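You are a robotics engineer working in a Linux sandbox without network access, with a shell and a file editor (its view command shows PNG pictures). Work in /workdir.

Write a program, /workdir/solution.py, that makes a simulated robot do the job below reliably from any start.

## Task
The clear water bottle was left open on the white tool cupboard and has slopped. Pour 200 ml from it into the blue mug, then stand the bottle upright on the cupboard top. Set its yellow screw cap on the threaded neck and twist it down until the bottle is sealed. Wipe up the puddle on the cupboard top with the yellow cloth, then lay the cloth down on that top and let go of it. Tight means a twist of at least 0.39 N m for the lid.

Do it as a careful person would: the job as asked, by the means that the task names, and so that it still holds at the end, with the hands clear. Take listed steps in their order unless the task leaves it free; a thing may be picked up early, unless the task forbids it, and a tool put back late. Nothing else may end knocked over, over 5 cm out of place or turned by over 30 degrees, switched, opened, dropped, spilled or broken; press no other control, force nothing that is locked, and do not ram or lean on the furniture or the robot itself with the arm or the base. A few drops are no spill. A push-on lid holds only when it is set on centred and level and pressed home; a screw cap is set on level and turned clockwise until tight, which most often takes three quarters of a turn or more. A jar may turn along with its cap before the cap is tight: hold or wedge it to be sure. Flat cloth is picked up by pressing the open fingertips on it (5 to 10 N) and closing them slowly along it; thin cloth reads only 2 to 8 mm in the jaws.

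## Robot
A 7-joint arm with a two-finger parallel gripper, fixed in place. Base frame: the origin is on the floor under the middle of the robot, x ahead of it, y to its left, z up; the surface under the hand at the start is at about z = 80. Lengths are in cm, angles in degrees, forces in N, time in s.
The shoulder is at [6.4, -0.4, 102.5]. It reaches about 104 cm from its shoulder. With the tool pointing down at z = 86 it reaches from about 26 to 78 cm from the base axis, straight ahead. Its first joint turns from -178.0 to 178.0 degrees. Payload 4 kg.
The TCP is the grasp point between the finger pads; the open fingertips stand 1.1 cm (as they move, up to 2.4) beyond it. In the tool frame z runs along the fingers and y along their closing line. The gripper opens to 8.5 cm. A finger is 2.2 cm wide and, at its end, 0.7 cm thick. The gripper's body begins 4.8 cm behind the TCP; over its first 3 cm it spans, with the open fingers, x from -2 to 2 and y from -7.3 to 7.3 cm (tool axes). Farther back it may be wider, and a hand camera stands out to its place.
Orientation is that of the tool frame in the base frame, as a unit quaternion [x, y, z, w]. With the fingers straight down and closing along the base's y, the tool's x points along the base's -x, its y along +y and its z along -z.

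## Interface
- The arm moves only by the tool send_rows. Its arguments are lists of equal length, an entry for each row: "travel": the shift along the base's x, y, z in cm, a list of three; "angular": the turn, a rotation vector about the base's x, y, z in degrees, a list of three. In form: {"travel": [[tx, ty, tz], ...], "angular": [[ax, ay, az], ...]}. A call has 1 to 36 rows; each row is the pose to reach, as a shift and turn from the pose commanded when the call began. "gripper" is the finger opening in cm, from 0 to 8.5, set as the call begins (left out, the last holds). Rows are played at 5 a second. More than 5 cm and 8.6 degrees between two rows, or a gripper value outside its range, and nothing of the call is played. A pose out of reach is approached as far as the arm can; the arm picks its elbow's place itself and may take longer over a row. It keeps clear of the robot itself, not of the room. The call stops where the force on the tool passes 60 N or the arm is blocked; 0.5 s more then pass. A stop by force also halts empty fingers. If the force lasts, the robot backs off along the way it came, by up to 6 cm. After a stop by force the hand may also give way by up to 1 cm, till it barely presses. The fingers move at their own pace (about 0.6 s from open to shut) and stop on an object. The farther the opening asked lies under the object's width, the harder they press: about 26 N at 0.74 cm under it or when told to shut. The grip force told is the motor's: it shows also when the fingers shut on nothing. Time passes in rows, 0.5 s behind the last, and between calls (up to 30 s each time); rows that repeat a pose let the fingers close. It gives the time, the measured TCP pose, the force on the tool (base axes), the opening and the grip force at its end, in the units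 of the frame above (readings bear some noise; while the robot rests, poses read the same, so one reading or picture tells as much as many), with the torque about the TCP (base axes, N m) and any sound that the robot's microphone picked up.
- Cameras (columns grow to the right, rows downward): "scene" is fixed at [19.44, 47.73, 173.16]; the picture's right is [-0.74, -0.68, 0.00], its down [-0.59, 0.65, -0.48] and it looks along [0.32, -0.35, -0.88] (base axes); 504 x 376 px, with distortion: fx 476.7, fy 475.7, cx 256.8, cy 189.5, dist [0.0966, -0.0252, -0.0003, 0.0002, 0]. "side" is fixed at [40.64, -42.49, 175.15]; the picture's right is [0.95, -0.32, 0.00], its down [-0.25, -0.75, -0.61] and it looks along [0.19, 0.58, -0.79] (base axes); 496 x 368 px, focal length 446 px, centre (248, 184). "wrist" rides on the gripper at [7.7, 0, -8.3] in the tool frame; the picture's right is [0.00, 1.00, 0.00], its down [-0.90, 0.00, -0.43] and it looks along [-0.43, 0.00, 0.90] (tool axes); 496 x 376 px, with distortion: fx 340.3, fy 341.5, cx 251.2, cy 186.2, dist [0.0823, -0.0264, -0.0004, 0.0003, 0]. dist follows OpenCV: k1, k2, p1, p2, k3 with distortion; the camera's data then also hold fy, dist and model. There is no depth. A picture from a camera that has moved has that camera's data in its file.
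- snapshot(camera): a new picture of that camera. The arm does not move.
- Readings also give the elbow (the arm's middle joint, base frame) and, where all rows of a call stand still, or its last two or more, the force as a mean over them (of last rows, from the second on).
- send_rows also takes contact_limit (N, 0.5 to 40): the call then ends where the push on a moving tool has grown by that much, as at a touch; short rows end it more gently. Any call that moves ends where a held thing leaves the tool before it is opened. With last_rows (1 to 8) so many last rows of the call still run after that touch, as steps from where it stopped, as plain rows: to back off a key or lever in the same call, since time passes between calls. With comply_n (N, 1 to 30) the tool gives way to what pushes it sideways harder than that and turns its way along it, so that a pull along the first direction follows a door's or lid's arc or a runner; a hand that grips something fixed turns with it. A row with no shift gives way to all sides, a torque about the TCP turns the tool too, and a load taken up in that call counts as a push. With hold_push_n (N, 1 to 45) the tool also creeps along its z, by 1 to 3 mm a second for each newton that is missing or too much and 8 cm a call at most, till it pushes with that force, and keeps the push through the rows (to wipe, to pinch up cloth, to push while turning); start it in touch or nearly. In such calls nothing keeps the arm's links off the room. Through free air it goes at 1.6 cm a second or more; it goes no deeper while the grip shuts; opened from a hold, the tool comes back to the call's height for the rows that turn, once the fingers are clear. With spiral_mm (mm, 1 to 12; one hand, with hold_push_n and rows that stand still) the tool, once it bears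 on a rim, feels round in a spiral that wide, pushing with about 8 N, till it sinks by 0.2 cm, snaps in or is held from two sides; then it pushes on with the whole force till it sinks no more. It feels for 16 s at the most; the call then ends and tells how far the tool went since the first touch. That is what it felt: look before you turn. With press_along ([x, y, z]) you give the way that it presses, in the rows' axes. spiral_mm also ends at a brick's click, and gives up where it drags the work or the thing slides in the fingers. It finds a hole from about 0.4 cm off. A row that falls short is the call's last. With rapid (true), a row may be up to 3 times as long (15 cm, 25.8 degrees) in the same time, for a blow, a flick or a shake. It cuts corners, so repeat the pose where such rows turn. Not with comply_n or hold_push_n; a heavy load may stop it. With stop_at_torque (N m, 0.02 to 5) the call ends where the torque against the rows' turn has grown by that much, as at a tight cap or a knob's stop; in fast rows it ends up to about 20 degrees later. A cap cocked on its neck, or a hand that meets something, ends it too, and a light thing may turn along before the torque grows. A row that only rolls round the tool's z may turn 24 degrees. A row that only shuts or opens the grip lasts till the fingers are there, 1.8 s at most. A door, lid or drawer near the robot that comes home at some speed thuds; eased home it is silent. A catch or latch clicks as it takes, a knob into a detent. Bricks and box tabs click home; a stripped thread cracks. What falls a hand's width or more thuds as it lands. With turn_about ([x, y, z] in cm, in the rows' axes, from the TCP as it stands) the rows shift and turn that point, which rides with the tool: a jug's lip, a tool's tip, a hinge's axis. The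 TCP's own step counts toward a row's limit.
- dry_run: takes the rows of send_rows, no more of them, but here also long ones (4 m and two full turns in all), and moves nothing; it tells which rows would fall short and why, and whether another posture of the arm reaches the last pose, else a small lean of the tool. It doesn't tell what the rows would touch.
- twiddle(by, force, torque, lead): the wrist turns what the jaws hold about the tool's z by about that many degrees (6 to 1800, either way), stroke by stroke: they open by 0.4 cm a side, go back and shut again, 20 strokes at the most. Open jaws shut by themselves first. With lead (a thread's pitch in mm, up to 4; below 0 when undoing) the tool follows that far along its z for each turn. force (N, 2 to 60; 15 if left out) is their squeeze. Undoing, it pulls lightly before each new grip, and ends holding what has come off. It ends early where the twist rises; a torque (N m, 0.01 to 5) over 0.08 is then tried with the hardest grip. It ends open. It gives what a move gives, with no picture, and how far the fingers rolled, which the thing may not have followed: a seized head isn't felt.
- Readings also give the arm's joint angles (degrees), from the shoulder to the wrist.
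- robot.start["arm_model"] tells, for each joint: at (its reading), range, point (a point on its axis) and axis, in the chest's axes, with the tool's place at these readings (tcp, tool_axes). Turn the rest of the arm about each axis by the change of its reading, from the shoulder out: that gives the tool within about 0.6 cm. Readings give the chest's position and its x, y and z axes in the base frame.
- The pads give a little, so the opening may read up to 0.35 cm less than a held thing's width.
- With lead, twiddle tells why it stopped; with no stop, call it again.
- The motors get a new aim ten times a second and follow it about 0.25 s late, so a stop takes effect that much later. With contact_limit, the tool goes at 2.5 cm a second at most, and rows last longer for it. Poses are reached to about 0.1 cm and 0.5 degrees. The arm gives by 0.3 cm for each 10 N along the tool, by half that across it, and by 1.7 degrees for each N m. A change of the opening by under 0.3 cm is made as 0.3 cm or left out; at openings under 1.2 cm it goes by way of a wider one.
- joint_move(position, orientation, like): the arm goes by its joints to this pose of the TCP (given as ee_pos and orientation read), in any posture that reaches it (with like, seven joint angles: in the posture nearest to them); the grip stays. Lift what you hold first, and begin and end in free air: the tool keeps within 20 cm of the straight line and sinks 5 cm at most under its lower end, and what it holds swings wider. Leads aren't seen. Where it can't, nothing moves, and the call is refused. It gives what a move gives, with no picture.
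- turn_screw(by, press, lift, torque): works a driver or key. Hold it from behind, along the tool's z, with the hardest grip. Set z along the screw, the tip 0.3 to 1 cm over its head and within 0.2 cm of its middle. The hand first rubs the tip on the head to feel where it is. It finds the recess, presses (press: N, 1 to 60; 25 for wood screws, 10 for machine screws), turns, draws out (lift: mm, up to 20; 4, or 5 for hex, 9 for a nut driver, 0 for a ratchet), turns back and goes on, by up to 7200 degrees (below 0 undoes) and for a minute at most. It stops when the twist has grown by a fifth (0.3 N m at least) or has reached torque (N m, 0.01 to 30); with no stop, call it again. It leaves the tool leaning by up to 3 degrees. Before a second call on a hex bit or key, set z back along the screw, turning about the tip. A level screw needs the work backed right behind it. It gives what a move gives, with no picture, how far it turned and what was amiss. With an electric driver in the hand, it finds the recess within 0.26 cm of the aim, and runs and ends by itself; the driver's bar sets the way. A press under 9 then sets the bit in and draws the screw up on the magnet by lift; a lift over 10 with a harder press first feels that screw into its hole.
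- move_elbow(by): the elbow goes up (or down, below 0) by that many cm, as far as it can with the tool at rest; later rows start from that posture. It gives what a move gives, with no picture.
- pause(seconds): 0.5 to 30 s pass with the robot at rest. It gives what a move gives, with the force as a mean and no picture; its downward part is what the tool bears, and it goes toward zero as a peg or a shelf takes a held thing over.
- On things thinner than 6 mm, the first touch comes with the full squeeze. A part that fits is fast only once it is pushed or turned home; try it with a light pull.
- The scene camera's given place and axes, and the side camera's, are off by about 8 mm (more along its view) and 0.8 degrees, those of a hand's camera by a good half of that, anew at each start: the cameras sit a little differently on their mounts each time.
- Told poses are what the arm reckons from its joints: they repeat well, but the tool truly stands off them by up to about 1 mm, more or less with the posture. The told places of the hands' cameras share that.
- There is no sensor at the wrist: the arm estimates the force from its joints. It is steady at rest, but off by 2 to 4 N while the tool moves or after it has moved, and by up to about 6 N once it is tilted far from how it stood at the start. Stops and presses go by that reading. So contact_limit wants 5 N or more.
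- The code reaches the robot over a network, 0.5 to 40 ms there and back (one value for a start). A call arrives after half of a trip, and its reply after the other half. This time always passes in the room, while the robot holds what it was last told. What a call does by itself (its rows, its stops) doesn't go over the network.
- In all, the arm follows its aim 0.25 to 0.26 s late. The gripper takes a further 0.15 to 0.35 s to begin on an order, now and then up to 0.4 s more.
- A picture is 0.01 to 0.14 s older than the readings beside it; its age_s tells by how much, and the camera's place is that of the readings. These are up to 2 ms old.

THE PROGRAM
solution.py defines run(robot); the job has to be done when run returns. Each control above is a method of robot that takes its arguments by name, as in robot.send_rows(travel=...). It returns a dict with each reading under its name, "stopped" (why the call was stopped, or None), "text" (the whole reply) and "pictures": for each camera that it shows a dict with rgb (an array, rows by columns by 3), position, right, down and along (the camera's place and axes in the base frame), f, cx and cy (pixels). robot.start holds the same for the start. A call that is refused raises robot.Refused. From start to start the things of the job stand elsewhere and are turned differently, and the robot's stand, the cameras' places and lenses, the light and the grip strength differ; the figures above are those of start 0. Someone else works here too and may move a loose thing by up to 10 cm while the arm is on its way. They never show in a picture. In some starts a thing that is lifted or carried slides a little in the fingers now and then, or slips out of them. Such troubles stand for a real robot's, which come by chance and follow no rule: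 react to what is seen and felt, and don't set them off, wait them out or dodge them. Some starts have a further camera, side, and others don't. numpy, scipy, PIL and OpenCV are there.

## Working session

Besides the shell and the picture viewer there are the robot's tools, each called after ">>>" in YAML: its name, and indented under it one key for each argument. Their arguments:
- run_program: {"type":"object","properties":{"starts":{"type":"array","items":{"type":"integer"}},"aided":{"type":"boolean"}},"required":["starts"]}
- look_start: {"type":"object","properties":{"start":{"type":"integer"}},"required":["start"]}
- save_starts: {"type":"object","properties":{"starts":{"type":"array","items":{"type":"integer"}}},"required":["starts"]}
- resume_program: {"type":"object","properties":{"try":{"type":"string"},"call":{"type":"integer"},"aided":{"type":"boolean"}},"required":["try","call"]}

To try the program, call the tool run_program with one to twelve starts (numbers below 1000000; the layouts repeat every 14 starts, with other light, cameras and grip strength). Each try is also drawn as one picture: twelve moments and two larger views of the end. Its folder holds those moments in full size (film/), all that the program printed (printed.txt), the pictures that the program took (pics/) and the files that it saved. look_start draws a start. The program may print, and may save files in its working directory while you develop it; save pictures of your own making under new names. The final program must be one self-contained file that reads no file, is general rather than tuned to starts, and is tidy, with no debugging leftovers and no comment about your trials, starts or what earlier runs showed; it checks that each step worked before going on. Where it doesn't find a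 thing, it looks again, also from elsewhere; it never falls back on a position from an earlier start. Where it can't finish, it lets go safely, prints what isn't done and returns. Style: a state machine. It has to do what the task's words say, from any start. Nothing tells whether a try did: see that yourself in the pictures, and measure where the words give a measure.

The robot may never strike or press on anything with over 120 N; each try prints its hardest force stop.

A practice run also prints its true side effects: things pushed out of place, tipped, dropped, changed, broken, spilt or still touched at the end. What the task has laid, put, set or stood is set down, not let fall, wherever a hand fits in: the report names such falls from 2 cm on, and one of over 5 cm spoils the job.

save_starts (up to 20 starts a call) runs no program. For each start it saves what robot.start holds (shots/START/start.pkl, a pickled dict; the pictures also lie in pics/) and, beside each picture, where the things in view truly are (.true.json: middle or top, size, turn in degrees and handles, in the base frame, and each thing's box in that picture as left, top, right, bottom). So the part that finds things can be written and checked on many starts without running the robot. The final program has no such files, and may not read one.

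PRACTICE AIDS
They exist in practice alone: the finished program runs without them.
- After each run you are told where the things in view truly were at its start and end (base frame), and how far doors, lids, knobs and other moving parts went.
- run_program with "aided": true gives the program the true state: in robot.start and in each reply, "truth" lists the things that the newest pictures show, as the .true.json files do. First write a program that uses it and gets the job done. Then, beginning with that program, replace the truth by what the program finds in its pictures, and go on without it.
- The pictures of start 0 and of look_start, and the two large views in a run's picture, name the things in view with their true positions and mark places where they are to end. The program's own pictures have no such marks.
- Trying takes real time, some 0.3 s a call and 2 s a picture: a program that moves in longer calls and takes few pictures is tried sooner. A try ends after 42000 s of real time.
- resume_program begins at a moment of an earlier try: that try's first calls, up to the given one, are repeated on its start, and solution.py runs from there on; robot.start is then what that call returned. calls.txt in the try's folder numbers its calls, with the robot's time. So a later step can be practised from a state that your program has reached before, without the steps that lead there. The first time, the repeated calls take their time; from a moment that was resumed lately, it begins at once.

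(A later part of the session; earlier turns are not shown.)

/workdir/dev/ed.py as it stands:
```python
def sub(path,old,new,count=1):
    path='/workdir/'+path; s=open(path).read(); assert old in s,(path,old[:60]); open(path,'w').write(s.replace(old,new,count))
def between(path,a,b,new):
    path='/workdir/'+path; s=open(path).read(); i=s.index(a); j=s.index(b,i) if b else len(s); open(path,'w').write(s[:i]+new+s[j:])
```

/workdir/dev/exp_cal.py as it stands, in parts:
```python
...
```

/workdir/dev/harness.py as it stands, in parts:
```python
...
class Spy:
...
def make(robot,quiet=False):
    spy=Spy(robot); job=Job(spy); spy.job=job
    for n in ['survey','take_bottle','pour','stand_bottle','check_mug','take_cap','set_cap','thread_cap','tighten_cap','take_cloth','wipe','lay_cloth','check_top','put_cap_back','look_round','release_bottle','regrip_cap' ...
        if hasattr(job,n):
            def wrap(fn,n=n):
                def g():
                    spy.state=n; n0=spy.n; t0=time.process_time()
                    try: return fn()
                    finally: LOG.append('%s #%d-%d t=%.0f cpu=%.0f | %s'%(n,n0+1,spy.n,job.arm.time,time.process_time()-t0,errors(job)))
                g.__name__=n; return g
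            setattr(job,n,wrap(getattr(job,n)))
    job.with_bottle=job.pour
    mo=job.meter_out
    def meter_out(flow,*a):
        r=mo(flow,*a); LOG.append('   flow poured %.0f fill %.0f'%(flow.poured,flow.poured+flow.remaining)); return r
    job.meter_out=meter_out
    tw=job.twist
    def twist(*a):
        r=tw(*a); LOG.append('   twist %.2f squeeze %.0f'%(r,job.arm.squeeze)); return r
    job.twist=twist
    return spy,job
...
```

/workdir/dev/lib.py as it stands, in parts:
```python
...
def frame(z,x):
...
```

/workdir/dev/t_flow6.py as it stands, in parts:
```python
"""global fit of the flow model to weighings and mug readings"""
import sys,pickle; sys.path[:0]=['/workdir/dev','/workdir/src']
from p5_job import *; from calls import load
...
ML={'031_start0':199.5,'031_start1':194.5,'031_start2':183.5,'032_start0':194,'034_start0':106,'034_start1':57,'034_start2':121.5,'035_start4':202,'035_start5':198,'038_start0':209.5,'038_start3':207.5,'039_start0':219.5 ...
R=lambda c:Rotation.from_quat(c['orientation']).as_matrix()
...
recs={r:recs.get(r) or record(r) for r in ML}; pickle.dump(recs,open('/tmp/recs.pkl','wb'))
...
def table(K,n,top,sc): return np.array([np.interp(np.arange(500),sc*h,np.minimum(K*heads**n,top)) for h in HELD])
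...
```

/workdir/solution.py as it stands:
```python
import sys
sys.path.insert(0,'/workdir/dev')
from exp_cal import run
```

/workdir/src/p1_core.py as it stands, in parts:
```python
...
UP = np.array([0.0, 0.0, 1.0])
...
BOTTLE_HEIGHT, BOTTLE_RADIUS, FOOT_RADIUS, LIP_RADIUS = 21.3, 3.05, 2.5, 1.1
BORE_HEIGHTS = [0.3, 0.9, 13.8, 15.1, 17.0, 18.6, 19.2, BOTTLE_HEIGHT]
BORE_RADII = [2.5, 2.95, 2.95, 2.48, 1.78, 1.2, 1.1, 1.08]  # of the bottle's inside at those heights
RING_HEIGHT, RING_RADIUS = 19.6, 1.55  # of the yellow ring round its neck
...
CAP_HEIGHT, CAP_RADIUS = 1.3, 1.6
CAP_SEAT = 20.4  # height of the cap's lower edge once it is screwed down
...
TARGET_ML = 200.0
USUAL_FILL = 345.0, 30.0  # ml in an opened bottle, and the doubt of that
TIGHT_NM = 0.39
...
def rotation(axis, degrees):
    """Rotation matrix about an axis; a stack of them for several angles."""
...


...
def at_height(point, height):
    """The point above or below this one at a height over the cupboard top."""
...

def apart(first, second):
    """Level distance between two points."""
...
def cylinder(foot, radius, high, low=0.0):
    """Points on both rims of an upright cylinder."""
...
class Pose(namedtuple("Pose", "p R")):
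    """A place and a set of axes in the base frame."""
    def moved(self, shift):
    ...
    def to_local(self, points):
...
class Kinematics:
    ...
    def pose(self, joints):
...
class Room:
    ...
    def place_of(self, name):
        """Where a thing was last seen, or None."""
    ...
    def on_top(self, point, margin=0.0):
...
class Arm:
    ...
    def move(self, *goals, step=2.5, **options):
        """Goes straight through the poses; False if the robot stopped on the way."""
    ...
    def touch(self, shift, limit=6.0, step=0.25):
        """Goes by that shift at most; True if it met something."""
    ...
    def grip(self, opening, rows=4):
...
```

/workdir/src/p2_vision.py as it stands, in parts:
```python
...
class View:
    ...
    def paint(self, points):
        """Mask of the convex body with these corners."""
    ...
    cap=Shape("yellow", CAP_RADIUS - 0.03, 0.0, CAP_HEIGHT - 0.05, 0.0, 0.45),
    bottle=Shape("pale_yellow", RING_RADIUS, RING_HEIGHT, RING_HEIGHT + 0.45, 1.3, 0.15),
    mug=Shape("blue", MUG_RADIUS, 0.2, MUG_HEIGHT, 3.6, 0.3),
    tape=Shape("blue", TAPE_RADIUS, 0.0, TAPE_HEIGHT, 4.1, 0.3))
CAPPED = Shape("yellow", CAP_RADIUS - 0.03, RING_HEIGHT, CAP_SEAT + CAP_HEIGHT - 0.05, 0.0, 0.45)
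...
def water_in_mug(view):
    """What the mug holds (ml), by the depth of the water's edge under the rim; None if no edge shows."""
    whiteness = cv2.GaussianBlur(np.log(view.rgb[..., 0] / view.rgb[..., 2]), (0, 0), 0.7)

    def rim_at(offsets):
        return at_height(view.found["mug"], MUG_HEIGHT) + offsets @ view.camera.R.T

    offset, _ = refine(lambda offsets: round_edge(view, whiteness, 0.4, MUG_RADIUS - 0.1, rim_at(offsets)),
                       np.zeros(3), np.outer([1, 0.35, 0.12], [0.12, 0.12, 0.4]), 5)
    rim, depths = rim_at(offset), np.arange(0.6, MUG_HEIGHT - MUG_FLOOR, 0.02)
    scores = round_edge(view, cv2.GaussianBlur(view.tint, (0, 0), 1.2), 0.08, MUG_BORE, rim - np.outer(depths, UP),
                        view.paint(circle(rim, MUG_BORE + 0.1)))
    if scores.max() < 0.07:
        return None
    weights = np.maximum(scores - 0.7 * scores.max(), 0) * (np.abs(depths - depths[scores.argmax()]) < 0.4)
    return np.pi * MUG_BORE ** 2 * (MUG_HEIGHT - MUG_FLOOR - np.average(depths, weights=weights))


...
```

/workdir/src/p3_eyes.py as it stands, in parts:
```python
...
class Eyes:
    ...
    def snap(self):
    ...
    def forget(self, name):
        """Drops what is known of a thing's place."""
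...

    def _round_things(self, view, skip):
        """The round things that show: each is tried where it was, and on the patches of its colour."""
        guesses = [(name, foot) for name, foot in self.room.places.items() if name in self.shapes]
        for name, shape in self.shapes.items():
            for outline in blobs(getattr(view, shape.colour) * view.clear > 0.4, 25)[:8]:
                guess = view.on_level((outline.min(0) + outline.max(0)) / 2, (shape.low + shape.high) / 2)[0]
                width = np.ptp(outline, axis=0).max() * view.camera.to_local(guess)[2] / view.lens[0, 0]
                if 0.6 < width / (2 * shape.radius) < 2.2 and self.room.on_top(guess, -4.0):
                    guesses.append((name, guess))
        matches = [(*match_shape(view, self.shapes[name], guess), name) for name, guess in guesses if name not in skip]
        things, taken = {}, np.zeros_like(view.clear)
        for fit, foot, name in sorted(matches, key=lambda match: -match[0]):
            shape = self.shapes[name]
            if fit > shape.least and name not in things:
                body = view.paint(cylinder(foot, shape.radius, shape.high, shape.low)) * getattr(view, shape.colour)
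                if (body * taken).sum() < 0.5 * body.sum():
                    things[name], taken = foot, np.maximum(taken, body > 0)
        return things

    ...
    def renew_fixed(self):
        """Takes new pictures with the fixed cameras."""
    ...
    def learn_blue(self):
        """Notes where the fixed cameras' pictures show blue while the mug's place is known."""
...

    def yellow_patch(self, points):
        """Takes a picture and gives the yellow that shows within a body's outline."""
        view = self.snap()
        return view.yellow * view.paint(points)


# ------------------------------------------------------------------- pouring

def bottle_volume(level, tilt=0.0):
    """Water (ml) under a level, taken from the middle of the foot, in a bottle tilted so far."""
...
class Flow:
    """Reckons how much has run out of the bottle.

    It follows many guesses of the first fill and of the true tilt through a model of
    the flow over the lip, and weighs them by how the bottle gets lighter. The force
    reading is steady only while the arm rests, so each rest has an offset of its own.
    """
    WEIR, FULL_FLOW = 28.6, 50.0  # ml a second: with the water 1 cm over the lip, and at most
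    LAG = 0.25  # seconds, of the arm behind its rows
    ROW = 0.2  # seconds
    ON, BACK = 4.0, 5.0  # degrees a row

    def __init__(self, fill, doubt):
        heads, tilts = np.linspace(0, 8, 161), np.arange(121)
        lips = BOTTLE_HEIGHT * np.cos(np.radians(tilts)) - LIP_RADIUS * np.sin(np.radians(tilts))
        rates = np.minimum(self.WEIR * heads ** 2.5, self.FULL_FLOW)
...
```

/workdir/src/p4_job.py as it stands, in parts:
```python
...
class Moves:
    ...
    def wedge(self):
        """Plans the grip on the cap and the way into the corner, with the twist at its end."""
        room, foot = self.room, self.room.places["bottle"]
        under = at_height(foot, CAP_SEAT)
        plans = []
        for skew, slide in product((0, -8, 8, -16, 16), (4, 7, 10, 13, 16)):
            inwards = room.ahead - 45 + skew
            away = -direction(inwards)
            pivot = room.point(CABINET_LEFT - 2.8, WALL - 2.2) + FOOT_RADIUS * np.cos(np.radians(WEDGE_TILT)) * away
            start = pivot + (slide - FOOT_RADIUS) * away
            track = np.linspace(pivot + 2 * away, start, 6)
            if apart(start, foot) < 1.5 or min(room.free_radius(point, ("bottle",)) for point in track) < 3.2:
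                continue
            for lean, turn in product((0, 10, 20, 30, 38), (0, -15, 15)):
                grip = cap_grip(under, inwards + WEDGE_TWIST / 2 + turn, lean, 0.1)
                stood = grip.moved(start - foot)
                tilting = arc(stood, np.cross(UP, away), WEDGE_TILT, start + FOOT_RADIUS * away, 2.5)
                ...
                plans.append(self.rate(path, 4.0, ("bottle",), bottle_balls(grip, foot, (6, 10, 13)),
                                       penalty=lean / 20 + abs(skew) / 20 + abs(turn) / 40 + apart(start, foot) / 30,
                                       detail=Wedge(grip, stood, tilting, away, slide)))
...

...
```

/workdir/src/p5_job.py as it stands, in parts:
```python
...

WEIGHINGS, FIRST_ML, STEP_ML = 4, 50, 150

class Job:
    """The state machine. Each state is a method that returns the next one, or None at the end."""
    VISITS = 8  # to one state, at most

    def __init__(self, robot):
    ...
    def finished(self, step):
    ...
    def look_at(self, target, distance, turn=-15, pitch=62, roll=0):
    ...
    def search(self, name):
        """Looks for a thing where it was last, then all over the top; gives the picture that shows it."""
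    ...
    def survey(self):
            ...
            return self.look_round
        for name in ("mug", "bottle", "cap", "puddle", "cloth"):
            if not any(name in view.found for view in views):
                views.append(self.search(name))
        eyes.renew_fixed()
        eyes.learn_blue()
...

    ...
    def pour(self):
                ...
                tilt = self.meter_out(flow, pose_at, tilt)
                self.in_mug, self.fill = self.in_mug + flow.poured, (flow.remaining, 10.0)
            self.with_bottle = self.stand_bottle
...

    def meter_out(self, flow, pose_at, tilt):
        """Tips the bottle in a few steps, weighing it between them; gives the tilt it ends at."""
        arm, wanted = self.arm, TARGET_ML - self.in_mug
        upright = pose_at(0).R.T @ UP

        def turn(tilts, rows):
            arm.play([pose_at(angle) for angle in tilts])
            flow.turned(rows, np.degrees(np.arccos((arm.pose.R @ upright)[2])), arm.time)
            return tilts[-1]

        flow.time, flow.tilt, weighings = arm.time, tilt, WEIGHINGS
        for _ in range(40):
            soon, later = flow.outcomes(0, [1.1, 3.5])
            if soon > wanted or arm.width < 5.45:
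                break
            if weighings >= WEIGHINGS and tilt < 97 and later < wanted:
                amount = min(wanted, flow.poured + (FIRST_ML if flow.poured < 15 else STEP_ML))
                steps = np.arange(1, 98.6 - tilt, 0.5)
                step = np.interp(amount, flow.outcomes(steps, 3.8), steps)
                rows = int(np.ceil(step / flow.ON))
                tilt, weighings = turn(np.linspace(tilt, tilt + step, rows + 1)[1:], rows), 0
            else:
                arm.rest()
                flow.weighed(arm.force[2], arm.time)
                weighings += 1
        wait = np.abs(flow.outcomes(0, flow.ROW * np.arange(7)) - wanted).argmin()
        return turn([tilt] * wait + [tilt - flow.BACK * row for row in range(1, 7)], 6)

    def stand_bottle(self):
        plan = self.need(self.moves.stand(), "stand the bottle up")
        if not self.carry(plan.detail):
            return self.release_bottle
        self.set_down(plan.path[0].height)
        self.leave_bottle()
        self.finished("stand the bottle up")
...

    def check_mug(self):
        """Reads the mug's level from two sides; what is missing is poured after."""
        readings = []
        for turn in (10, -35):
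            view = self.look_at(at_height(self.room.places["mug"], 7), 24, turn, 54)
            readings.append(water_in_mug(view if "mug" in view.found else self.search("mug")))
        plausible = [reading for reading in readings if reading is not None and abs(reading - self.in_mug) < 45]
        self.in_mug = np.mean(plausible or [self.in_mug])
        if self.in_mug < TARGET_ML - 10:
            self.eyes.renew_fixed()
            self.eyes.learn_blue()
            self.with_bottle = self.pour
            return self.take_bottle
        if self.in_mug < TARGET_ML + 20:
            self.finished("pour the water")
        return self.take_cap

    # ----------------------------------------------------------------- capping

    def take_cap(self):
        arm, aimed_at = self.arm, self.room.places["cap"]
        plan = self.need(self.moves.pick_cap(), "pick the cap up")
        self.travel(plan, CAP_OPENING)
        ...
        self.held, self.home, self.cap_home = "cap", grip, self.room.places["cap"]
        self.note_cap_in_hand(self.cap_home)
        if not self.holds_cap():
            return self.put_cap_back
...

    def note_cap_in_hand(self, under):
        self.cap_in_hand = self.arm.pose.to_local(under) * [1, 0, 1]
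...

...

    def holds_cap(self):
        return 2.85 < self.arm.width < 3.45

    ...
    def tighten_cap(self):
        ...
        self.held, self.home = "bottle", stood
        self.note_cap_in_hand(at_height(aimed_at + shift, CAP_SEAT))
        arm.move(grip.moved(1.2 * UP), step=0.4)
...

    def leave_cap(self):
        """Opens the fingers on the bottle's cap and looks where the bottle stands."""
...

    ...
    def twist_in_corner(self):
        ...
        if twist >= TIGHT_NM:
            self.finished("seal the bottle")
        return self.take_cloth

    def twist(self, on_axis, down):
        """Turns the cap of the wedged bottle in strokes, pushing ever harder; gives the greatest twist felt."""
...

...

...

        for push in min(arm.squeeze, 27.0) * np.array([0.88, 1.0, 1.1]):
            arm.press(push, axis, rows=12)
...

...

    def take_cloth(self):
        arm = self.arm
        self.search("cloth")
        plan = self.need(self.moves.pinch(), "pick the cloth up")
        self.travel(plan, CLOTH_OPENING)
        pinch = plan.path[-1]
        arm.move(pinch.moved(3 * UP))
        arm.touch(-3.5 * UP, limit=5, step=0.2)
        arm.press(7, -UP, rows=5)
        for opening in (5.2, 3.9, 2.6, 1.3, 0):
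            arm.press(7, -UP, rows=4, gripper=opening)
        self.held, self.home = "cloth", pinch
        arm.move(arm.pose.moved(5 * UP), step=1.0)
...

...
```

>>> resume_program:
  try: "039_start3"
  call: 117
  aided: true

```text
start 3: the program ran to its end; ended at 281 s after 80 calls; force stops 0; side effects: water bottle tipped; picture: runs/040_start3/film.png
truly, at the start (base frame, cm): water bottle middle [60.6, 31.2, 90.6], turned -95.0 degrees; mug middle [47.4, 46.4, 84.7], turned -9.0 degrees; tool cupboard top top [61.2, 14.6, 80.0], turned -45.0 degrees; microfibre cloth middle [39.0, 26.5, 80.3], its own corners [[55.3, 26.3, 80.5], [39.9, 42.5, 80.3], [23.4, 26.9, 80.4], [38.9, 10.7, 80.3]], 100% lying open; top left parts cabinet drawer middle [69.0, 21.7, 103.4], slid to 0.0 (shut 0.0, open 12.5); top second parts cabinet drawer middle [75.9, 14.8, 103.4], slid to 0.0 (shut 0.0, open 12.5); lid middle [55.2, 14.1, 80.6], turned 135.0 degrees; nut middle [68.2, 19.2, 91.3], turned -110.0 degrees; middle left parts cabinet drawer middle [69.0, 21.7, 93.7], slid to 0.0 (shut 0.0, open 12.5)
truly, at the end (base frame, cm): water bottle middle [55.7, 32.3, 83.2], turned 87.0 degrees; mug middle [47.4, 46.4, 84.7], turned -9.0 degrees; tool cupboard top top [61.2, 14.6, 80.0], turned -45.0 degrees; microfibre cloth middle [39.0, 26.5, 80.3], its own corners [[55.3, 26.3, 80.5], [39.9, 42.5, 80.3], [23.4, 26.9, 80.4], [38.9, 10.7, 80.3]], 100% lying open; lid middle [45.3, 32.8, 83.2], turned -93.0 degrees; top left parts cabinet drawer middle [69.0, 21.7, 103.4], slid to 0.0 (shut 0.0, open 12.5); middle left parts cabinet drawer middle [69.0, 21.7, 93.7], slid to 0.0 (shut 0.0, open 12.5); bottom left parts cabinet drawer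 middle [69.0, 21.7, 84.0], slid to 0.0 (shut 0.0, open 12.5); top second parts cabinet drawer middle [75.9, 14.8, 103.4], slid to 0.0 (shut 0.0, open 12.5); middle second parts cabinet drawer middle [75.9, 14.8, 93.7], slid to 0.0 (shut 0.0, open 12.5); bottom second parts cabinet drawer middle [75.9, 14.8, 84.0], slid to 0.0 (shut 0.0, open 12.5); top third parts cabinet drawer middle [82.7, 8.0, 103.4], slid to 0.0 (shut 0.0, open 12.5); middle third parts cabinet drawer middle [82.7, 8.0, 93.7], slid to 0.0 (shut 0.0, open 12.5); bottom third parts cabinet drawer middle [82.7, 8.0, 84.0], slid to 0.0 (shut 0.0, open 12.5)
truly, parts that move: top left parts cabinet drawer slides from 0 (shut) to 125 (open) mm: 0 at the start, 0 to 0 on the way, 0 at the end; top second parts cabinet drawer slides from 0 (shut) to 125 (open) mm: 0 at the start, 0 to 0 on the way, 0 at the end; middle left parts cabinet drawer slides from 0 (shut) to 125 (open) mm: 0 at the start, 0 to 0 on the way, 0 at the end; middle second parts cabinet drawer slides from 0 (shut) to 125 (open) mm: 0 at the start, 0 to 0 on the way, 0 at the end; top third parts cabinet drawer slides from 0 (shut) to 125 (open) mm: 0 at the start, 0 to 0 on the way, 0 at the end; bottom left parts cabinet drawer slides from 0 (shut) to 125 (open) mm: 0 at the start, 0 to 0 on the way, 0 at the end; middle third parts cabinet drawer slides from 0 (shut) to 125 (open) mm: 0 at the start, 0 to 0 on the way, 0 at the end; bottom second parts cabinet drawer slides from 0 (shut) to 125 (open) mm: 0 at the start, 0 to 0 on the way, 0 at the end
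rel0 0.27527414247362003
idle -0.12
rel 6.7 bot 72 P 41 adv 0.12 T 0.26 then [-0.21 -0.47 -0.4 ] []
rel 8.8 bot 71 P 38 adv 0.16 T 0.18 then [-0.14 -0.45 -0.36] []
rel 10.8 bot 71 P 40 adv 0.18 T 0.45 then [-0.11 -0.43 -0.56] []
rel 14.0 bot 71 P 40 adv 0.22 T 0.24 then [-0.15 -0.55 -0.71] []
rel 16.7 bot 71 P 40 adv 0.22 T 0.32 then [-0.1  -0.49 -0.76] []
rel 17.5 bot 69 P 41 adv 0.25 T 0.38 then [-0.08 -0.51 -0.74] []
rel 19.1 bot 67 P 40 adv 0.28 T 0.59 then [-0.01 -0.29 -0.7 ] []
rel 19.9 bot 65 P 40 adv 0.28 T 0.22 then [-0.13 -0.36 -0.68] []
open: rel 22.0 T 0.32 -> -0.20
```

```bash
cd /workdir; cat > /tmp/e.py <<'EOF'
import sys; sys.path.insert(0,'/workdir/dev')
from ed import *
sub('src/p1_core.py',"BORE_RADII = [2.5, 2.95, 2.95, 2.48, 1.78, 1.2, 1.1, 1.08]","BORE_RADII = [2.55, 3.03, 3.03, 2.55, 1.83, 1.23, 1.12, 1.1]")
sub('src/p1_core.py',"USUAL_FILL = 345.0, 30.0","USUAL_FILL = 370.0, 30.0")
sub('src/p2_vision.py',"RING_HEIGHT + 0.45, 1.3, 0.15)","RING_HEIGHT + 0.45, 1.3, 0.25)")
sub('src/p2_vision.py',"MUG_HEIGHT, 3.6, 0.3)","MUG_HEIGHT, 3.6, 0.22)")
sub('src/p2_vision.py',"TAPE_HEIGHT, 4.1, 0.3)","TAPE_HEIGHT, 4.1, 0.55)")
sub('src/p3_eyes.py',"""                if 0.6 < width / (2 * shape.radius) < 2.2 and self.room.on_top(guess, -4.0):
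""","""                strayed = self.is_sure_of(name) and apart(guess, self.room.places[name]) > 15
                if 0.6 < width / (2 * shape.radius) < 2.2 and self.room.on_top(guess, -4.0) and not strayed:
""")
sub('src/p3_eyes.py',"    def _round_things(",'''    def is_sure_of(self, name):
        """Whether two pictures have shown a round thing at the same place."""
        return name in self.current and len(self.current[name]["sightings"]) > 1

    def _round_things(''')
between('src/p3_eyes.py',"    WEIR, FULL_FLOW",None,'''    WEIR = 30.0  # ml a second with the water 1 cm over the lip
    LAG = 0.25  # seconds, of the arm behind its rows
    ROW = 0.2  # seconds
    ON, BACK = 4.0, 5.0  # degrees a row

    def __init__(self, fill, doubt):
        heads, tilts = np.linspace(0, 8, 161), np.arange(121)
        lips = BOTTLE_HEIGHT * np.cos(np.radians(tilts)) - LIP_RADIUS * np.sin(np.radians(tilts))
        # ml a second, by tilt and content
        self.table = np.array([np.interp(np.arange(520), bottle_volume(lip + heads, tilt), self.WEIR * heads ** 2)
                               for tilt, lip in zip(tilts, lips)])
        self.safe_tilt = tilts[self.table[:, int(fill + 2.5 * doubt)] == 0].max() - 3.0  # nothing flows yet
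        fills, self.skews = np.array(list(product(np.linspace(-3, 3, 61), np.linspace(-3, 3, 19)))).T
        self.prior = fills ** 2 + self.skews ** 2
        self.first = np.maximum(fill + doubt * fills, 0)
        self.left = self.first.copy()
        self.time, self.tilt, self.rests = 0.0, 0.0, []

    @property
    def weights(self):
        """How likely each guess is; a stray weighing counts for little."""
        misfit = self.prior + sum(5 * np.log1p(((rest - np.median(rest, axis=0)) / 2.6) ** 2).sum(0)
                                  for rest in self.rests if rest)
        weights = np.exp((misfit.min() - misfit) / 2)
        return weights / weights.sum()

    @property
    def poured(self):
        return self.weights @ (self.first - self.left)

    @property
    def remaining(self):
        return self.weights @ self.left

    def _drain(self, left, seconds, tilt_at):
        """What is left after that time, with the tilt given for each moment of it."""
        count = int(seconds / 0.05) + 1
        for moment in (np.arange(count) + 0.5) * seconds / count:
            cells = np.broadcast_arrays(tilt_at(moment), left)
            left = left - seconds / count * map_coordinates(self.table, cells, order=1, mode="nearest")
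        return left

    def turned(self, rows, tilt, time):
        """Notes a call that turned the bottle to this tilt over its last rows, and ended then."""
        end = time - self.time - 0.5 + self.LAG
        self.left = self._drain(self.left, time - self.time, lambda moment: self.skews + np.interp(
            moment, [end - rows * self.ROW, end], [self.tilt, tilt]))
        self.time, self.tilt = time, tilt
        self.rests.append([])

    def weighed(self, upward_force, tilt, time):
        """Notes the mean force over a short rest that ended then. It is of no use if the arm still crept."""
        middle = self._drain(self.left, time - 0.5 - self.time, lambda _: tilt + self.skews)
        if abs(tilt - self.tilt) < 0.3:
            self.rests[-1].append(upward_force / 0.00981 + middle)
        self.left, self.time, self.tilt = self._drain(middle, 0.5, lambda _: tilt + self.skews), time, tilt

    def outcomes(self, further, waits, caution=0.0):
        """Totals poured if the bottle is turned on by these angles, kept there so long and turned back."""
        further, waits = np.broadcast_arrays(np.atleast_1d(further), waits)
        guesses = np.searchsorted(np.cumsum(self.weights), np.linspace(0.02, 0.98, 25))[:, None]
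        turning = np.ceil(further / self.ON) * self.ROW
        start, back = self.tilt + self.skews[guesses], self.LAG + turning + waits

        def tilt_at(moment):
            return (start + further * np.clip((moment - self.LAG) / np.maximum(turning, 1e-6), 0, 1)
                    - np.maximum(moment - back, 0) * self.BACK / self.ROW)

        more = self.left[guesses] - self._drain(self.left[guesses], back.max() + 1.0, tilt_at)
        return self.poured + more.mean(0) + caution * more.std(0)
''')
between('src/p5_job.py',"    def meter_out(","    def stand_bottle(",'''    def meter_out(self, flow, pose_at, tilt):
        """Tips the bottle in a few steps, weighing it between them; gives the tilt it ends at.

        A large pour cannot be reckoned closely, so it is aimed a little short."""
        arm, upright = self.arm, pose_at(0).R.T @ UP
        wanted = 0.91 * (TARGET_ML - self.in_mug)

        def true_tilt():
            return np.degrees(np.arccos((arm.pose.R @ upright)[2]))

        def turn(tilts, rows):
            arm.play([pose_at(angle) for angle in tilts])
            flow.turned(rows, true_tilt(), arm.time)
            return tilts[-1]

        flow.time, flow.tilt, weighings = arm.time, tilt, WEIGHINGS
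        for _ in range(40):
            soon, later = flow.outcomes(0, [1.1, 3.5])
            if soon > wanted or arm.width < 5.45:
                break
            if weighings >= WEIGHINGS and tilt < 97 and later < wanted:
                amount = min(wanted + 5, flow.poured + (FIRST_ML if flow.poured < 15 else STEP_ML))
                steps = np.arange(1, 98.6 - tilt, 0.5)
                step = np.interp(amount, flow.outcomes(steps, 3.8, caution=1), steps)
                rows = int(np.ceil(step / flow.ON))
                tilt, weighings = turn(np.linspace(tilt, tilt + step, rows + 1)[1:], rows), 0
            else:
                arm.rest()
                flow.weighed(arm.force[2], true_tilt(), arm.time)
                weighings += 1
        wait = np.abs(flow.outcomes(0, flow.ROW * np.arange(7)) - wanted).argmin()
        return turn([tilt] * wait + [tilt - flow.BACK * row for row in range(1, 7)], 6)

''')
sub('src/p5_job.py',"WEIGHINGS, FIRST_ML, STEP_ML = 4, 50, 150","WEIGHINGS, FIRST_ML, STEP_ML = 4, 70, 150")
sub('src/p5_job.py',"(flow.remaining, 10.0)","(flow.remaining, 15.0)")
between('src/p5_job.py',"    def check_mug(","    # ----------------------------------------------------------------- capping",'''    def check_mug(self):
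        """Reads the mug's level until two views agree; what is missing is poured after."""
        readings = []
        for turn, pitch in ((10, 54), (-35, 58), (-60, 52), (35, 62)):
            view = self.look_at(at_height(self.room.places["mug"], 7), 24, turn, pitch)
            reading = water_in_mug(view if "mug" in view.found else self.search("mug"))
            if reading is None:
                continue
            if agreeing := [other for other in readings if abs(other - reading) < 6]:
                self.in_mug = np.mean([reading, *agreeing])
                break
            readings.append(reading)
        if self.in_mug < TARGET_ML - 7 and self.visits["check_mug"] < 4:
            self.eyes.renew_fixed()
            self.eyes.learn_blue()
            self.with_bottle = self.pour
            return self.take_bottle
        if abs(self.in_mug - TARGET_ML) < 20:
            self.finished("pour the water")
        return self.take_cap

''')
sub('src/p5_job.py',"""        for name in ("mug", "bottle", "cap", "puddle", "cloth"):
            if not any(name in view.found for view in views):
                views.append(self.search(name))
""","""        for name in ("puddle", "cloth"):
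            if not any(name in view.found for view in views):
                self.search(name)
        for name in 2 * ("mug", "bottle", "cap"):
            if not eyes.is_sure_of(name):
                self.search(name)
""")
between('src/p5_job.py',"        self.note_cap_in_hand(at_height(aimed_at + shift, CAP_SEAT))","    def leave_cap(",'''        self.cap_in_hand = arm.pose.to_local(at_height(aimed_at + shift, CAP_SEAT)) * [1, 0, 1]
        arm.move(grip.moved(1.2 * UP), step=0.4)
        if self.holds_cap():
            arm.move(stood.moved(1.2 * UP), step=1.0)
        if not self.holds_cap():
            return self.regrip_cap
        if not arm.touch(-2.0 * UP, limit=7, step=0.15):
            return self.cap_came_off
        return self.twist_in_corner if arm.pose.height < stood.height + 0.3 else self.regrip_cap

''')
between('src/p5_job.py',"    def note_cap_in_hand(","    def holds_cap(","")
sub('src/p5_job.py',"""        self.note_cap_in_hand(self.cap_home)
""","""        self.cap_in_hand = arm.pose.to_local(self.cap_home) * [1, 0, 1]
        view = self.eyes.snap()
        self.cap_look = view.yellow * view.paint(cylinder(self.cap_home, CAP_RADIUS + 0.3, CAP_HEIGHT + 0.3, -0.1))
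""")
between('src/p3_eyes.py',"    def yellow_patch(","\n# ------------------------------------------------------------------- pouring","")
sub('src/p4_job.py',"""            if apart(start, foot) < 1.5 or min(""","""            if min(""")
sub('src/p4_job.py',"""                                       penalty=lean / 20 + abs(skew) / 20 + abs(turn) / 40 + apart(start, foot) / 30,""","""                                       penalty=lean / 20 + abs(skew) / 20 + abs(turn) / 40 + carrying,""")
sub('src/p4_job.py',"""            for lean, turn in product((0, 10, 20, 30, 38), (0, -15, 15)):""","""            # A cap that is not on its thread shows by coming down beside the neck.
            carrying = apart(start, foot) / 30 + (apart(start, foot) < 3.8)
            for lean, turn in product((0, 10, 20, 30, 38), (0, -15, 15)):""")
sub('src/p5_job.py',"min(arm.squeeze, 27.0) * np.array([0.88, 1.0, 1.1])","min(arm.squeeze, 36.0) * np.array([0.86, 0.98, 1.08])")
sub('src/p5_job.py',"""        return self.take_cloth

    def twist(""","""        return self.check_puddle

    def twist(""")
sub('src/p5_job.py',"    def take_cloth(",'''    def check_puddle(self):
        """Takes a fresh look at the puddle and at what stands beside it."""
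        self.look_at(self.room.place_of("puddle") + 6 * self.room.frame.R[:, 0], 46, -35, 68)
        return self.take_cloth

    def take_cloth(''')
between('src/p5_job.py',"        self.search(\"cloth\")\n        place","        return None\n\n\ndef run",'''        self.search("cloth")
        self.finished("lay the cloth down")
        place = self.room.place_of("puddle")
        self.eyes.forget("puddle")
        wet = self.look_at(place, 36, -35, 68).found.get("puddle")
        if wet is None or apart(wet, place) > 14:
            self.finished("wipe up the puddle")
        elif self.visits["check_top"] < 3:
            return self.take_cloth
''')
sub('dev/harness.py',"'check_top','put","'check_top','check_puddle','put")
EOF
python3 /tmp/e.py; cat > dev/t_meter.py <<'EOF'
import sys; sys.path[:0]=['/workdir/dev','/workdir/src']
import p5_job as J; from p5_job import *
rng=np.random.default_rng(1); heads=np.linspace(0,8,161)
HELD=np.array([bottle_volume(BOTTLE_HEIGHT*np.cos(np.radians(t))-1.1*np.sin(np.radians(t))+heads,t) for t in range(121)])
class FakeArm:
    width=5.7
    def __init__(s,fill):
        K,n=30*rng.uniform(.8,1.2),rng.uniform(1.8,2.5); sc=rng.normal(1,.02)
        s.tab=np.array([np.interp(np.arange(500),sc*h,K*heads**n) for h in HELD]); s.left=s.fill=fill; s.time=0; s.n=0; s.off=0; s.flowing=0; s.peak=0
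    def set(s,t): s.tilt=t; s.pose=Pose(np.zeros(3),rotation([1,0,0],t))
    def run(s,sec,f):
        n=int(sec/.05)+1
        for m in (np.arange(n)+.5)*sec/n:
            q=map_coordinates(s.tab,[[f(m)+s.skew],[s.left]],order=1,mode='nearest')[0]; s.left-=q*sec/n; s.flowing+=(q>.5)*sec/n; s.peak=max(s.peak,q)
        s.time+=sec
    def play(s,poses):
        T=[s.tilt]+[np.degrees(np.arccos(p.R[2,2])) for p in poses]; T[-1]+=rng.normal(0,.2); s.n+=1; s.skew+=rng.normal(0,.2)
        s.run(rng.uniform(.02,.15),lambda m:s.tilt); s.run(len(poses)*.2+.5,lambda m:np.interp(m,.25+.2*np.arange(len(T)),T)); s.set(T[-1]); s.off=rng.normal(0,1); s.jump=rng.normal(0,.3)*(rng.random()<.06)
    def rest(s):
        s.n+=1; s.run(.55,lambda m:s.tilt); s.force=[0,0,s.off+s.jump-s.left*.00981+rng.normal(0,.013)]; s.jump=0; s.run(.5,lambda m:s.tilt)
class O: pass
for J.WEIGHINGS,J.FIRST_ML,J.STEP_ML in eval(sys.argv[1]):
    E=[];E2=[]
    for i in range(60):
        j=O(); j.arm=a=FakeArm(rng.uniform(325,415)); j.in_mug=0; fill=USUAL_FILL
        for k in range(3):
            fl=Flow(*fill); a.skew=rng.normal(0,.7); a.set(fl.safe_tilt); a.n=a.flowing=0
            Job.meter_out(j,fl,lambda t:Pose(np.zeros(3),rotation([1,0,0],t)),fl.safe_tilt); j.in_mug=a.fill-a.left; fill=fl.remaining,15
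            (E2 if k else E).append((j.in_mug,a.n,a.flowing))
            if j.in_mug>193: break
    for e in (E,E2): e=np.array(e); print(J.WEIGHINGS,J.FIRST_ML,J.STEP_ML,len(e),'mean',e.mean(0).round(1),'sd',e.std(0).round(1),'range',e[:,0].min().round(),e[:,0].max().round())
EOF
time python3 dev/t_meter.py "((4,70,150),(3,70,150))"; cat > /tmp/t.py <<'EOF'
import sys; sys.path[:0]=['/workdir/dev','/workdir/src']
from t_flow6 import *
o=[]
for run,rec in recs.items():
    f=Flow(*USUAL_FILL); f.tilt=rec[0][1][0]; t=0
    for i,(dt,T,F,dp,da) in enumerate(rec):
        t+=dt
        if F is None:
            moving=int((np.abs(np.diff(T))>.3).sum()) if T[-1]<T[0] else len(T)-1
            f.turned(moving,T[-1]-(rec[i+1][4] if i+1<len(rec) else 0),t)
        else: f.weighed(F,T[0],t)
    o.append((f.poured-ML[run],f.poured+f.remaining))
o=np.array(o).T; print(o,o[0].mean(),o[0].std(),f.safe_tilt)
EOF
python3 /tmp/t.py
```

```text
4 70 150 60 mean [186.1  10.8  10.5] sd [9.7 2.2 2.1] range 166.0 210.0
4 70 150 48 mean [199.1   8.1   5.7] sd [4.6 2.2 2.3] range 189.0 213.0
3 70 150 60 mean [185.4   9.7   9.5] sd [12.6  1.9  1.9] range 135.0 218.0
3 70 150 59 mean [197.9   6.9   4.6] sd [5.6 2.1 2.1] range 185.0 212.0
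real	0m18.323s
user	0m17.651s
sys	0m0.669s
Traceback (most recent call last):
  File "/tmp/t.py", line 11, in <module>
    else: f.weighed(F,T[0],t)
          ~~~~~~~~~^^^^^^^^^^
  File "/workdir/src/p3_eyes.py", line 271, in weighed
    self.rests[-1].append(upward_force / 0.00981 + middle)
    ~~~~~~~~~~^^^^
IndexError: list index out of range
```

```bash
cd /workdir; sed -i 's/f.tilt=rec\[0\]\[1\]\[0\]; t=0/f.tilt=rec[0][1][0]; t=0; f.rests=[[]]/' /tmp/t.py; python3 /tmp/t.py; sed -i 's/wanted = 0.91 \*/wanted = 0.9 */' src/p5_job.py; (python3 dev/t_plan.py 0 1 2 3 4 5 6 > /tmp/a.txt 2>&1 & python3 dev/t_plan.py 7 8 9 10 11 12 13 > /tmp/b.txt 2>&1; wait); cat /tmp/a.txt /tmp/b.txt | cut -c1-260
```

```text
[[  2.  -24.7 -10.4   7.4 -14.2  -9.6 -28.6   5.5   1.    2.   -5.   -1.3   9.2  -2.3  -2.8]
 [341.5 367.9 352.1 342.7 338.  375.3 365.4 364.9 364.  338.3 375.2 329.  391.5 362.2 378.2]] -4.7818518574372835 10.662711325054367 64.0
0 grasp 0.1 h-40 p10 o8.5 r2 | pour 0.3 h-40 s1 v1 | stand 0.2 [-17.   9.] h-60 r1 r1 | cap 1.1 pick45 h5 l20 sp110 r4 | wedge 1.6 sk0 sl13 l10 t0 c1 r1 | cloth 0.0 wipe 0.0 l0 2s
1 grasp 0.3 h-32 p10 o8.5 r1 | pour 0.3 h-50 s1 v1 | stand 0.3 [-17.   9.] h-45 r1 r1 | cap 1.1 pick45 h5 l20 sp110 r4 | wedge 1.6 sk0 sl13 l10 t0 c1 r1 | cloth 0.0 wipe 0.0 l0 2s
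2 grasp 0.7 h-80 p26 o8.5 r1 | pour 1.8 h-70 s1 v1 | stand 1.4 [-17.   9.] h-60 r2 r2 | cap 2.0 pick-62 h-2 l30 sp55 r2 | wedge 2.8 sk-8 sl10 l30 t0 c5 r1 | cloth 0.0 wipe 1.1 l30 2s
3 grasp 0.2 h-48 p10 o8.5 r2 | pour 0.3 h-50 s1 v1 | stand 0.2 [-17.   9.] h-45 r1 r1 | cap 1.1 pick45 h5 l20 sp110 r4 | wedge 1.5 sk0 sl10 l20 t0 c4 r1 | cloth 0.0 wipe 0.0 l0 2s
4 grasp 0.3 h16 p10 o8.5 r4 | pour 0.4 h20 s1 v1 | stand 0.3 [-21.   9.] h30 r1 r2 | cap 1.2 pick-85 h-5 l20 sp110 r2 | wedge 0.9 sk0 sl13 l10 t0 c5 r1 | cloth 0.0 wipe 0.0 l0 2s
5 grasp 0.2 h16 p10 o8.5 r2 | pour 0.3 h0 s1 v1 | stand 0.1 [-17.   9.] h15 r2 r2 | cap 1.1 pick45 h5 l20 sp110 r2 | wedge 1.6 sk0 sl13 l10 t0 c1 r1 | cloth 0.0 wipe 0.0 l0 2s
6 grasp 0.7 h0 p26 o8.5 r2 | pour 2.0 h40 s-1 v2 | stand 0.6 [-17.   9.] h15 r1 r1 | cap 1.2 pick-85 h-5 l20 sp110 r2 | wedge 3.1 sk8 sl10 l10 t-15 c4 r1 | cloth 0.0 wipe 0.0 l0 2s
7 grasp 0.4 h-32 p10 o8.5 r2 | pour 0.3 h10 s1 v1 | stand 0.4 [-19.   9.] h30 r2 r2 | cap 1.1 pick45 h5 l20 sp110 r2 | wedge 1.6 sk0 sl16 l10 t0 c1 r1 | cloth 0.0 wipe 0.0 l0 2s
8 grasp 0.7 h-64 p18 o8.5 r2 | pour 0.4 h-30 s1 v1 | stand 0.5 [-17.   9.] h-30 r1 r1 | cap 1.4 pick-80 h0 l20 sp80 r2 | wedge 2.3 sk-8 sl10 l20 t-15 c5 r1 | cloth 0.0 wipe 0.7 l20 2s
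9 grasp 0.6 h-40 p26 o8.5 r1 | pour 1.2 h-60 s1 v1 | stand 0.8 [-17.   9.] h15 r1 r2 | cap 1.1 pick45 h5 l20 sp110 r2 | wedge 1.9 sk0 sl10 l20 t0 c4 r1 | cloth 0.0 wipe 0.0 l0 2s
10 grasp 0.2 h-56 p10 o8.5 r4 | pour 0.4 h-60 s1 v1 | stand 0.3 [-17.   9.] h-60 r1 r1 | cap 1.2 pick-85 h-5 l20 sp110 r2 | wedge 1.8 sk0 sl13 l10 t0 c1 r1 | cloth 0.0 wipe 0.0 l0 2s
11 grasp 0.6 h16 p10 o8.5 r2 | pour 1.1 h60 s-1 v2 | stand 0.6 [-21.   9.] h30 r2 r2 | cap 1.2 pick-85 h-5 l20 sp110 r2 | wedge 0.9 sk0 sl13 l10 t0 c5 r1 | cloth 0.0 wipe 0.0 l0 2s
12 grasp 0.1 h-32 p10 o8.5 r1 | pour 0.1 h0 s1 v1 | stand 0.3 [-17.   9.] h15 r1 r2 | cap 1.1 pick45 h25 l20 sp110 r2 | wedge 1.4 sk0 sl10 l20 t0 c4 r1 | cloth 0.0 wipe 0.0 l0 2s
13 grasp 0.2 h8 p10 o8.5 r2 | pour 0.2 h0 s1 v1 | stand 0.2 [-17.   9.] h15 r2 r2 | cap 1.1 pick45 h5 l20 sp110 r2 | wedge 1.6 sk0 sl13 l10 t0 c1 r1 | cloth 0.0 wipe 0.0 l0 2s
```

```bash
cd /workdir; cat > /tmp/e.py <<'EOF'
import sys; sys.path.insert(0,'/workdir/dev')
from ed import *
sub('src/p4_job.py',"(apart(start, foot) < 3.8)","1.5 * (apart(start, foot) < 3.4)")
sub('src/p5_job.py',"WEIGHINGS, FIRST_ML, STEP_ML = 4, 70, 150\n\n\n","")
sub('src/p5_job.py',"    VISITS = 8  # to one state, at most\n","    VISITS = 10  # to one state, at most\n    WEIGHINGS = 4  # between two steps of the tilt\n    FIRST_ML = 70  # of the step that starts the flow, at most\n")
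sub('src/p5_job.py',"arm.time, tilt, WEIGHINGS","arm.time, tilt, self.WEIGHINGS")
sub('src/p5_job.py',"weighings >= WEIGHINGS","weighings >= self.WEIGHINGS")
sub('src/p5_job.py',"amount = min(wanted + 5, flow.poured + (FIRST_ML if flow.poured < 15 else STEP_ML))","amount = wanted + 5 if flow.poured > 15 else min(wanted + 5, flow.poured + self.FIRST_ML)")
sub('src/p5_job.py','''            self.finished("pour the water")
''','''            self.finished("pour the water")
        print(f"The mug holds {self.in_mug:.0f} ml.")
''')
sub('src/p5_job.py','''            self.finished("seal the bottle")
''','''            self.finished("seal the bottle")
        print(f"The cap took a twist of {twist:.2f} N m.")
''')
sub('dev/t_meter.py',"for J.WEIGHINGS,J.FIRST_ML,J.STEP_ML in","for O.WEIGHINGS,O.FIRST_ML in")
sub('dev/t_meter.py',"J.WEIGHINGS,J.FIRST_ML,J.STEP_ML,","O.WEIGHINGS,O.FIRST_ML,")
EOF
python3 /tmp/e.py; cat > dev/build.py <<'EOF'
import re,sys
parts=[re.sub(r'^from p\d_\w+ import \*\n+','',open('/workdir/src/%s.py'%n).read()).strip('\n') for n in('p1_core','p2_vision','p3_eyes','p4_job','p5_job')]
s='\n\n\n'.join(parts)+'\n'; open('/workdir/solution.py','w').write(s); compile(s,'solution.py','exec')
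print(len(s.splitlines()),'lines'); [print('long',i+1,len(l),l.strip()[:50]) for i,l in enumerate(s.splitlines()) if len(l)>120]
EOF
cat > dev/use.sh <<'EOF'
printf "import sys\nsys.path.insert(0,'/workdir/dev')\nfrom $1 import run\n" > /workdir/solution.py
EOF
python3 dev/build.py; cp -r src src_bak2
```

```text
1754 lines
long 739 123 if not track or np.linalg.norm(np.cross(track["anc
long 1080 129 tip = hand and self._with_bottle(tilting, ("mug",)
long 1557 123 if not (self.cap_sits_well(view) and "bottle" in v
```

>>> run_program:
  starts: [101]

```text
start 101: the program ran to its end; ended at 353 s after 201 calls; force stops 0; side effects: none; picture: runs/041_start101/film.png
truly, at the start (base frame, cm): water bottle middle [60.6, 31.2, 90.6], turned -95.0 degrees; mug middle [47.4, 46.4, 84.7], turned -9.0 degrees; tool cupboard top top [61.2, 14.6, 80.0], turned -45.0 degrees; microfibre cloth middle [39.0, 26.5, 80.3], its own corners [[55.3, 26.3, 80.5], [39.9, 42.5, 80.3], [23.4, 26.9, 80.4], [38.9, 10.7, 80.3]], 100% lying open; top left parts cabinet drawer middle [69.0, 21.7, 103.4], slid to 0.0 (shut 0.0, open 12.5); middle left parts cabinet drawer middle [69.0, 21.7, 93.7], slid to 0.0 (shut 0.0, open 12.5); nut middle [68.2, 19.2, 91.3], turned -110.0 degrees; lid middle [55.2, 14.1, 80.6], turned 135.0 degrees; top second parts cabinet drawer middle [75.9, 14.8, 103.4], slid to 0.0 (shut 0.0, open 12.5); middle second parts cabinet drawer middle [75.9, 14.8, 93.7], slid to 0.0 (shut 0.0, open 12.5); bottom left parts cabinet drawer middle [69.0, 21.7, 84.0], slid to 0.0 (shut 0.0, open 12.5); washer middle [75.0, 12.3, 91.0], turned -110.0 degrees; nut middle [68.2, 19.2, 81.6], turned -110.0 degrees; top third parts cabinet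 drawer middle [82.7, 8.0, 103.4], slid to 0.0 (shut 0.0, open 12.5); bottom second parts cabinet drawer middle [75.9, 14.8, 84.0], slid to 0.0 (shut 0.0, open 12.5)
truly, at the end (base frame, cm): water bottle middle [59.1, 33.1, 90.6], turned 88.0 degrees; mug middle [47.4, 46.4, 84.7], turned -9.0 degrees; tool cupboard top top [61.2, 14.6, 80.0], turned -45.0 degrees; microfibre cloth middle [38.5, 27.1, 81.9], its own corners [[43.9, 27.6, 80.4], [37.3, 35.6, 80.3], [35.6, 33.3, 80.8], [35.5, 20.2, 80.3]], 26% lying open; top left parts cabinet drawer middle [69.0, 21.7, 103.4], slid to 0.0 (shut 0.0, open 12.5); middle left parts cabinet drawer middle [69.0, 21.7, 93.7], slid to 0.0 (shut 0.0, open 12.5); lid middle [59.1, 33.1, 101.0], turned 12.0 degrees; top second parts cabinet drawer middle [75.9, 14.8, 103.4], slid to 0.0 (shut 0.0, open 12.5); middle second parts cabinet drawer middle [75.9, 14.8, 93.7], slid to 0.0 (shut 0.0, open 12.5); nut middle [68.2, 19.2, 81.6], turned -110.0 degrees; bottom left parts cabinet drawer middle [69.0, 21.7, 84.0], slid to 0.0 (shut 0.0, open 12.5); masking tape middle [69.3, -8.5, 81.2], turned 135.0 degrees; bottom second parts cabinet drawer middle [75.9, 14.8, 84.0], slid to 0.0 (shut 0.0, open 12.5); washer middle [75.0, 12.3, 81.3], turned -110.0 degrees; top third parts cabinet drawer middle [82.7, 8.0, 103.4], slid to 0.0 (shut 0.0, open 12.5); middle third parts cabinet drawer middle [82.7, 8.0, 93.7], slid to 0.0 (shut 0.0, open 12.5)
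truly, parts that move: top left parts cabinet drawer slides from 0 (shut) to 125 (open) mm: 0 at the start, 0 to 0 on the way, 0 at the end; middle left parts cabinet drawer slides from 0 (shut) to 125 (open) mm: 0 at the start, 0 to 0 on the way, 0 at the end; top second parts cabinet drawer slides from 0 (shut) to 125 (open) mm: 0 at the start, 0 to 0 on the way, 0 at the end; middle second parts cabinet drawer slides from 0 (shut) to 125 (open) mm: 0 at the start, 0 to 0 on the way, 0 at the end; bottom left parts cabinet drawer slides from 0 (shut) to 125 (open) mm: 0 at the start, 0 to 0 on the way, 0 at the end; top third parts cabinet drawer slides from 0 (shut) to 125 (open) mm: 0 at the start, 0 to 0 on the way, 0 at the end; bottom second parts cabinet drawer slides from 0 (shut) to 125 (open) mm: 0 at the start, 0 to 0 on the way, 0 at the end; middle third parts cabinet drawer slides from 0 (shut) to 125 (open) mm: 0 at the start, 0 to 0 on the way, 0 at the end
The mug holds 206 ml.
The cap took a twist of 0.47 N m.
The job is done.
```

```bash
cd /workdir; cp solution.py solution_041.py; sh dev/use.sh stage1; cat solution.py; ls runs | tail -3
```

```text
import sys
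sys.path.insert(0,'/workdir/dev')
from stage1 import run
039_start6
040_start3
041_start101
```

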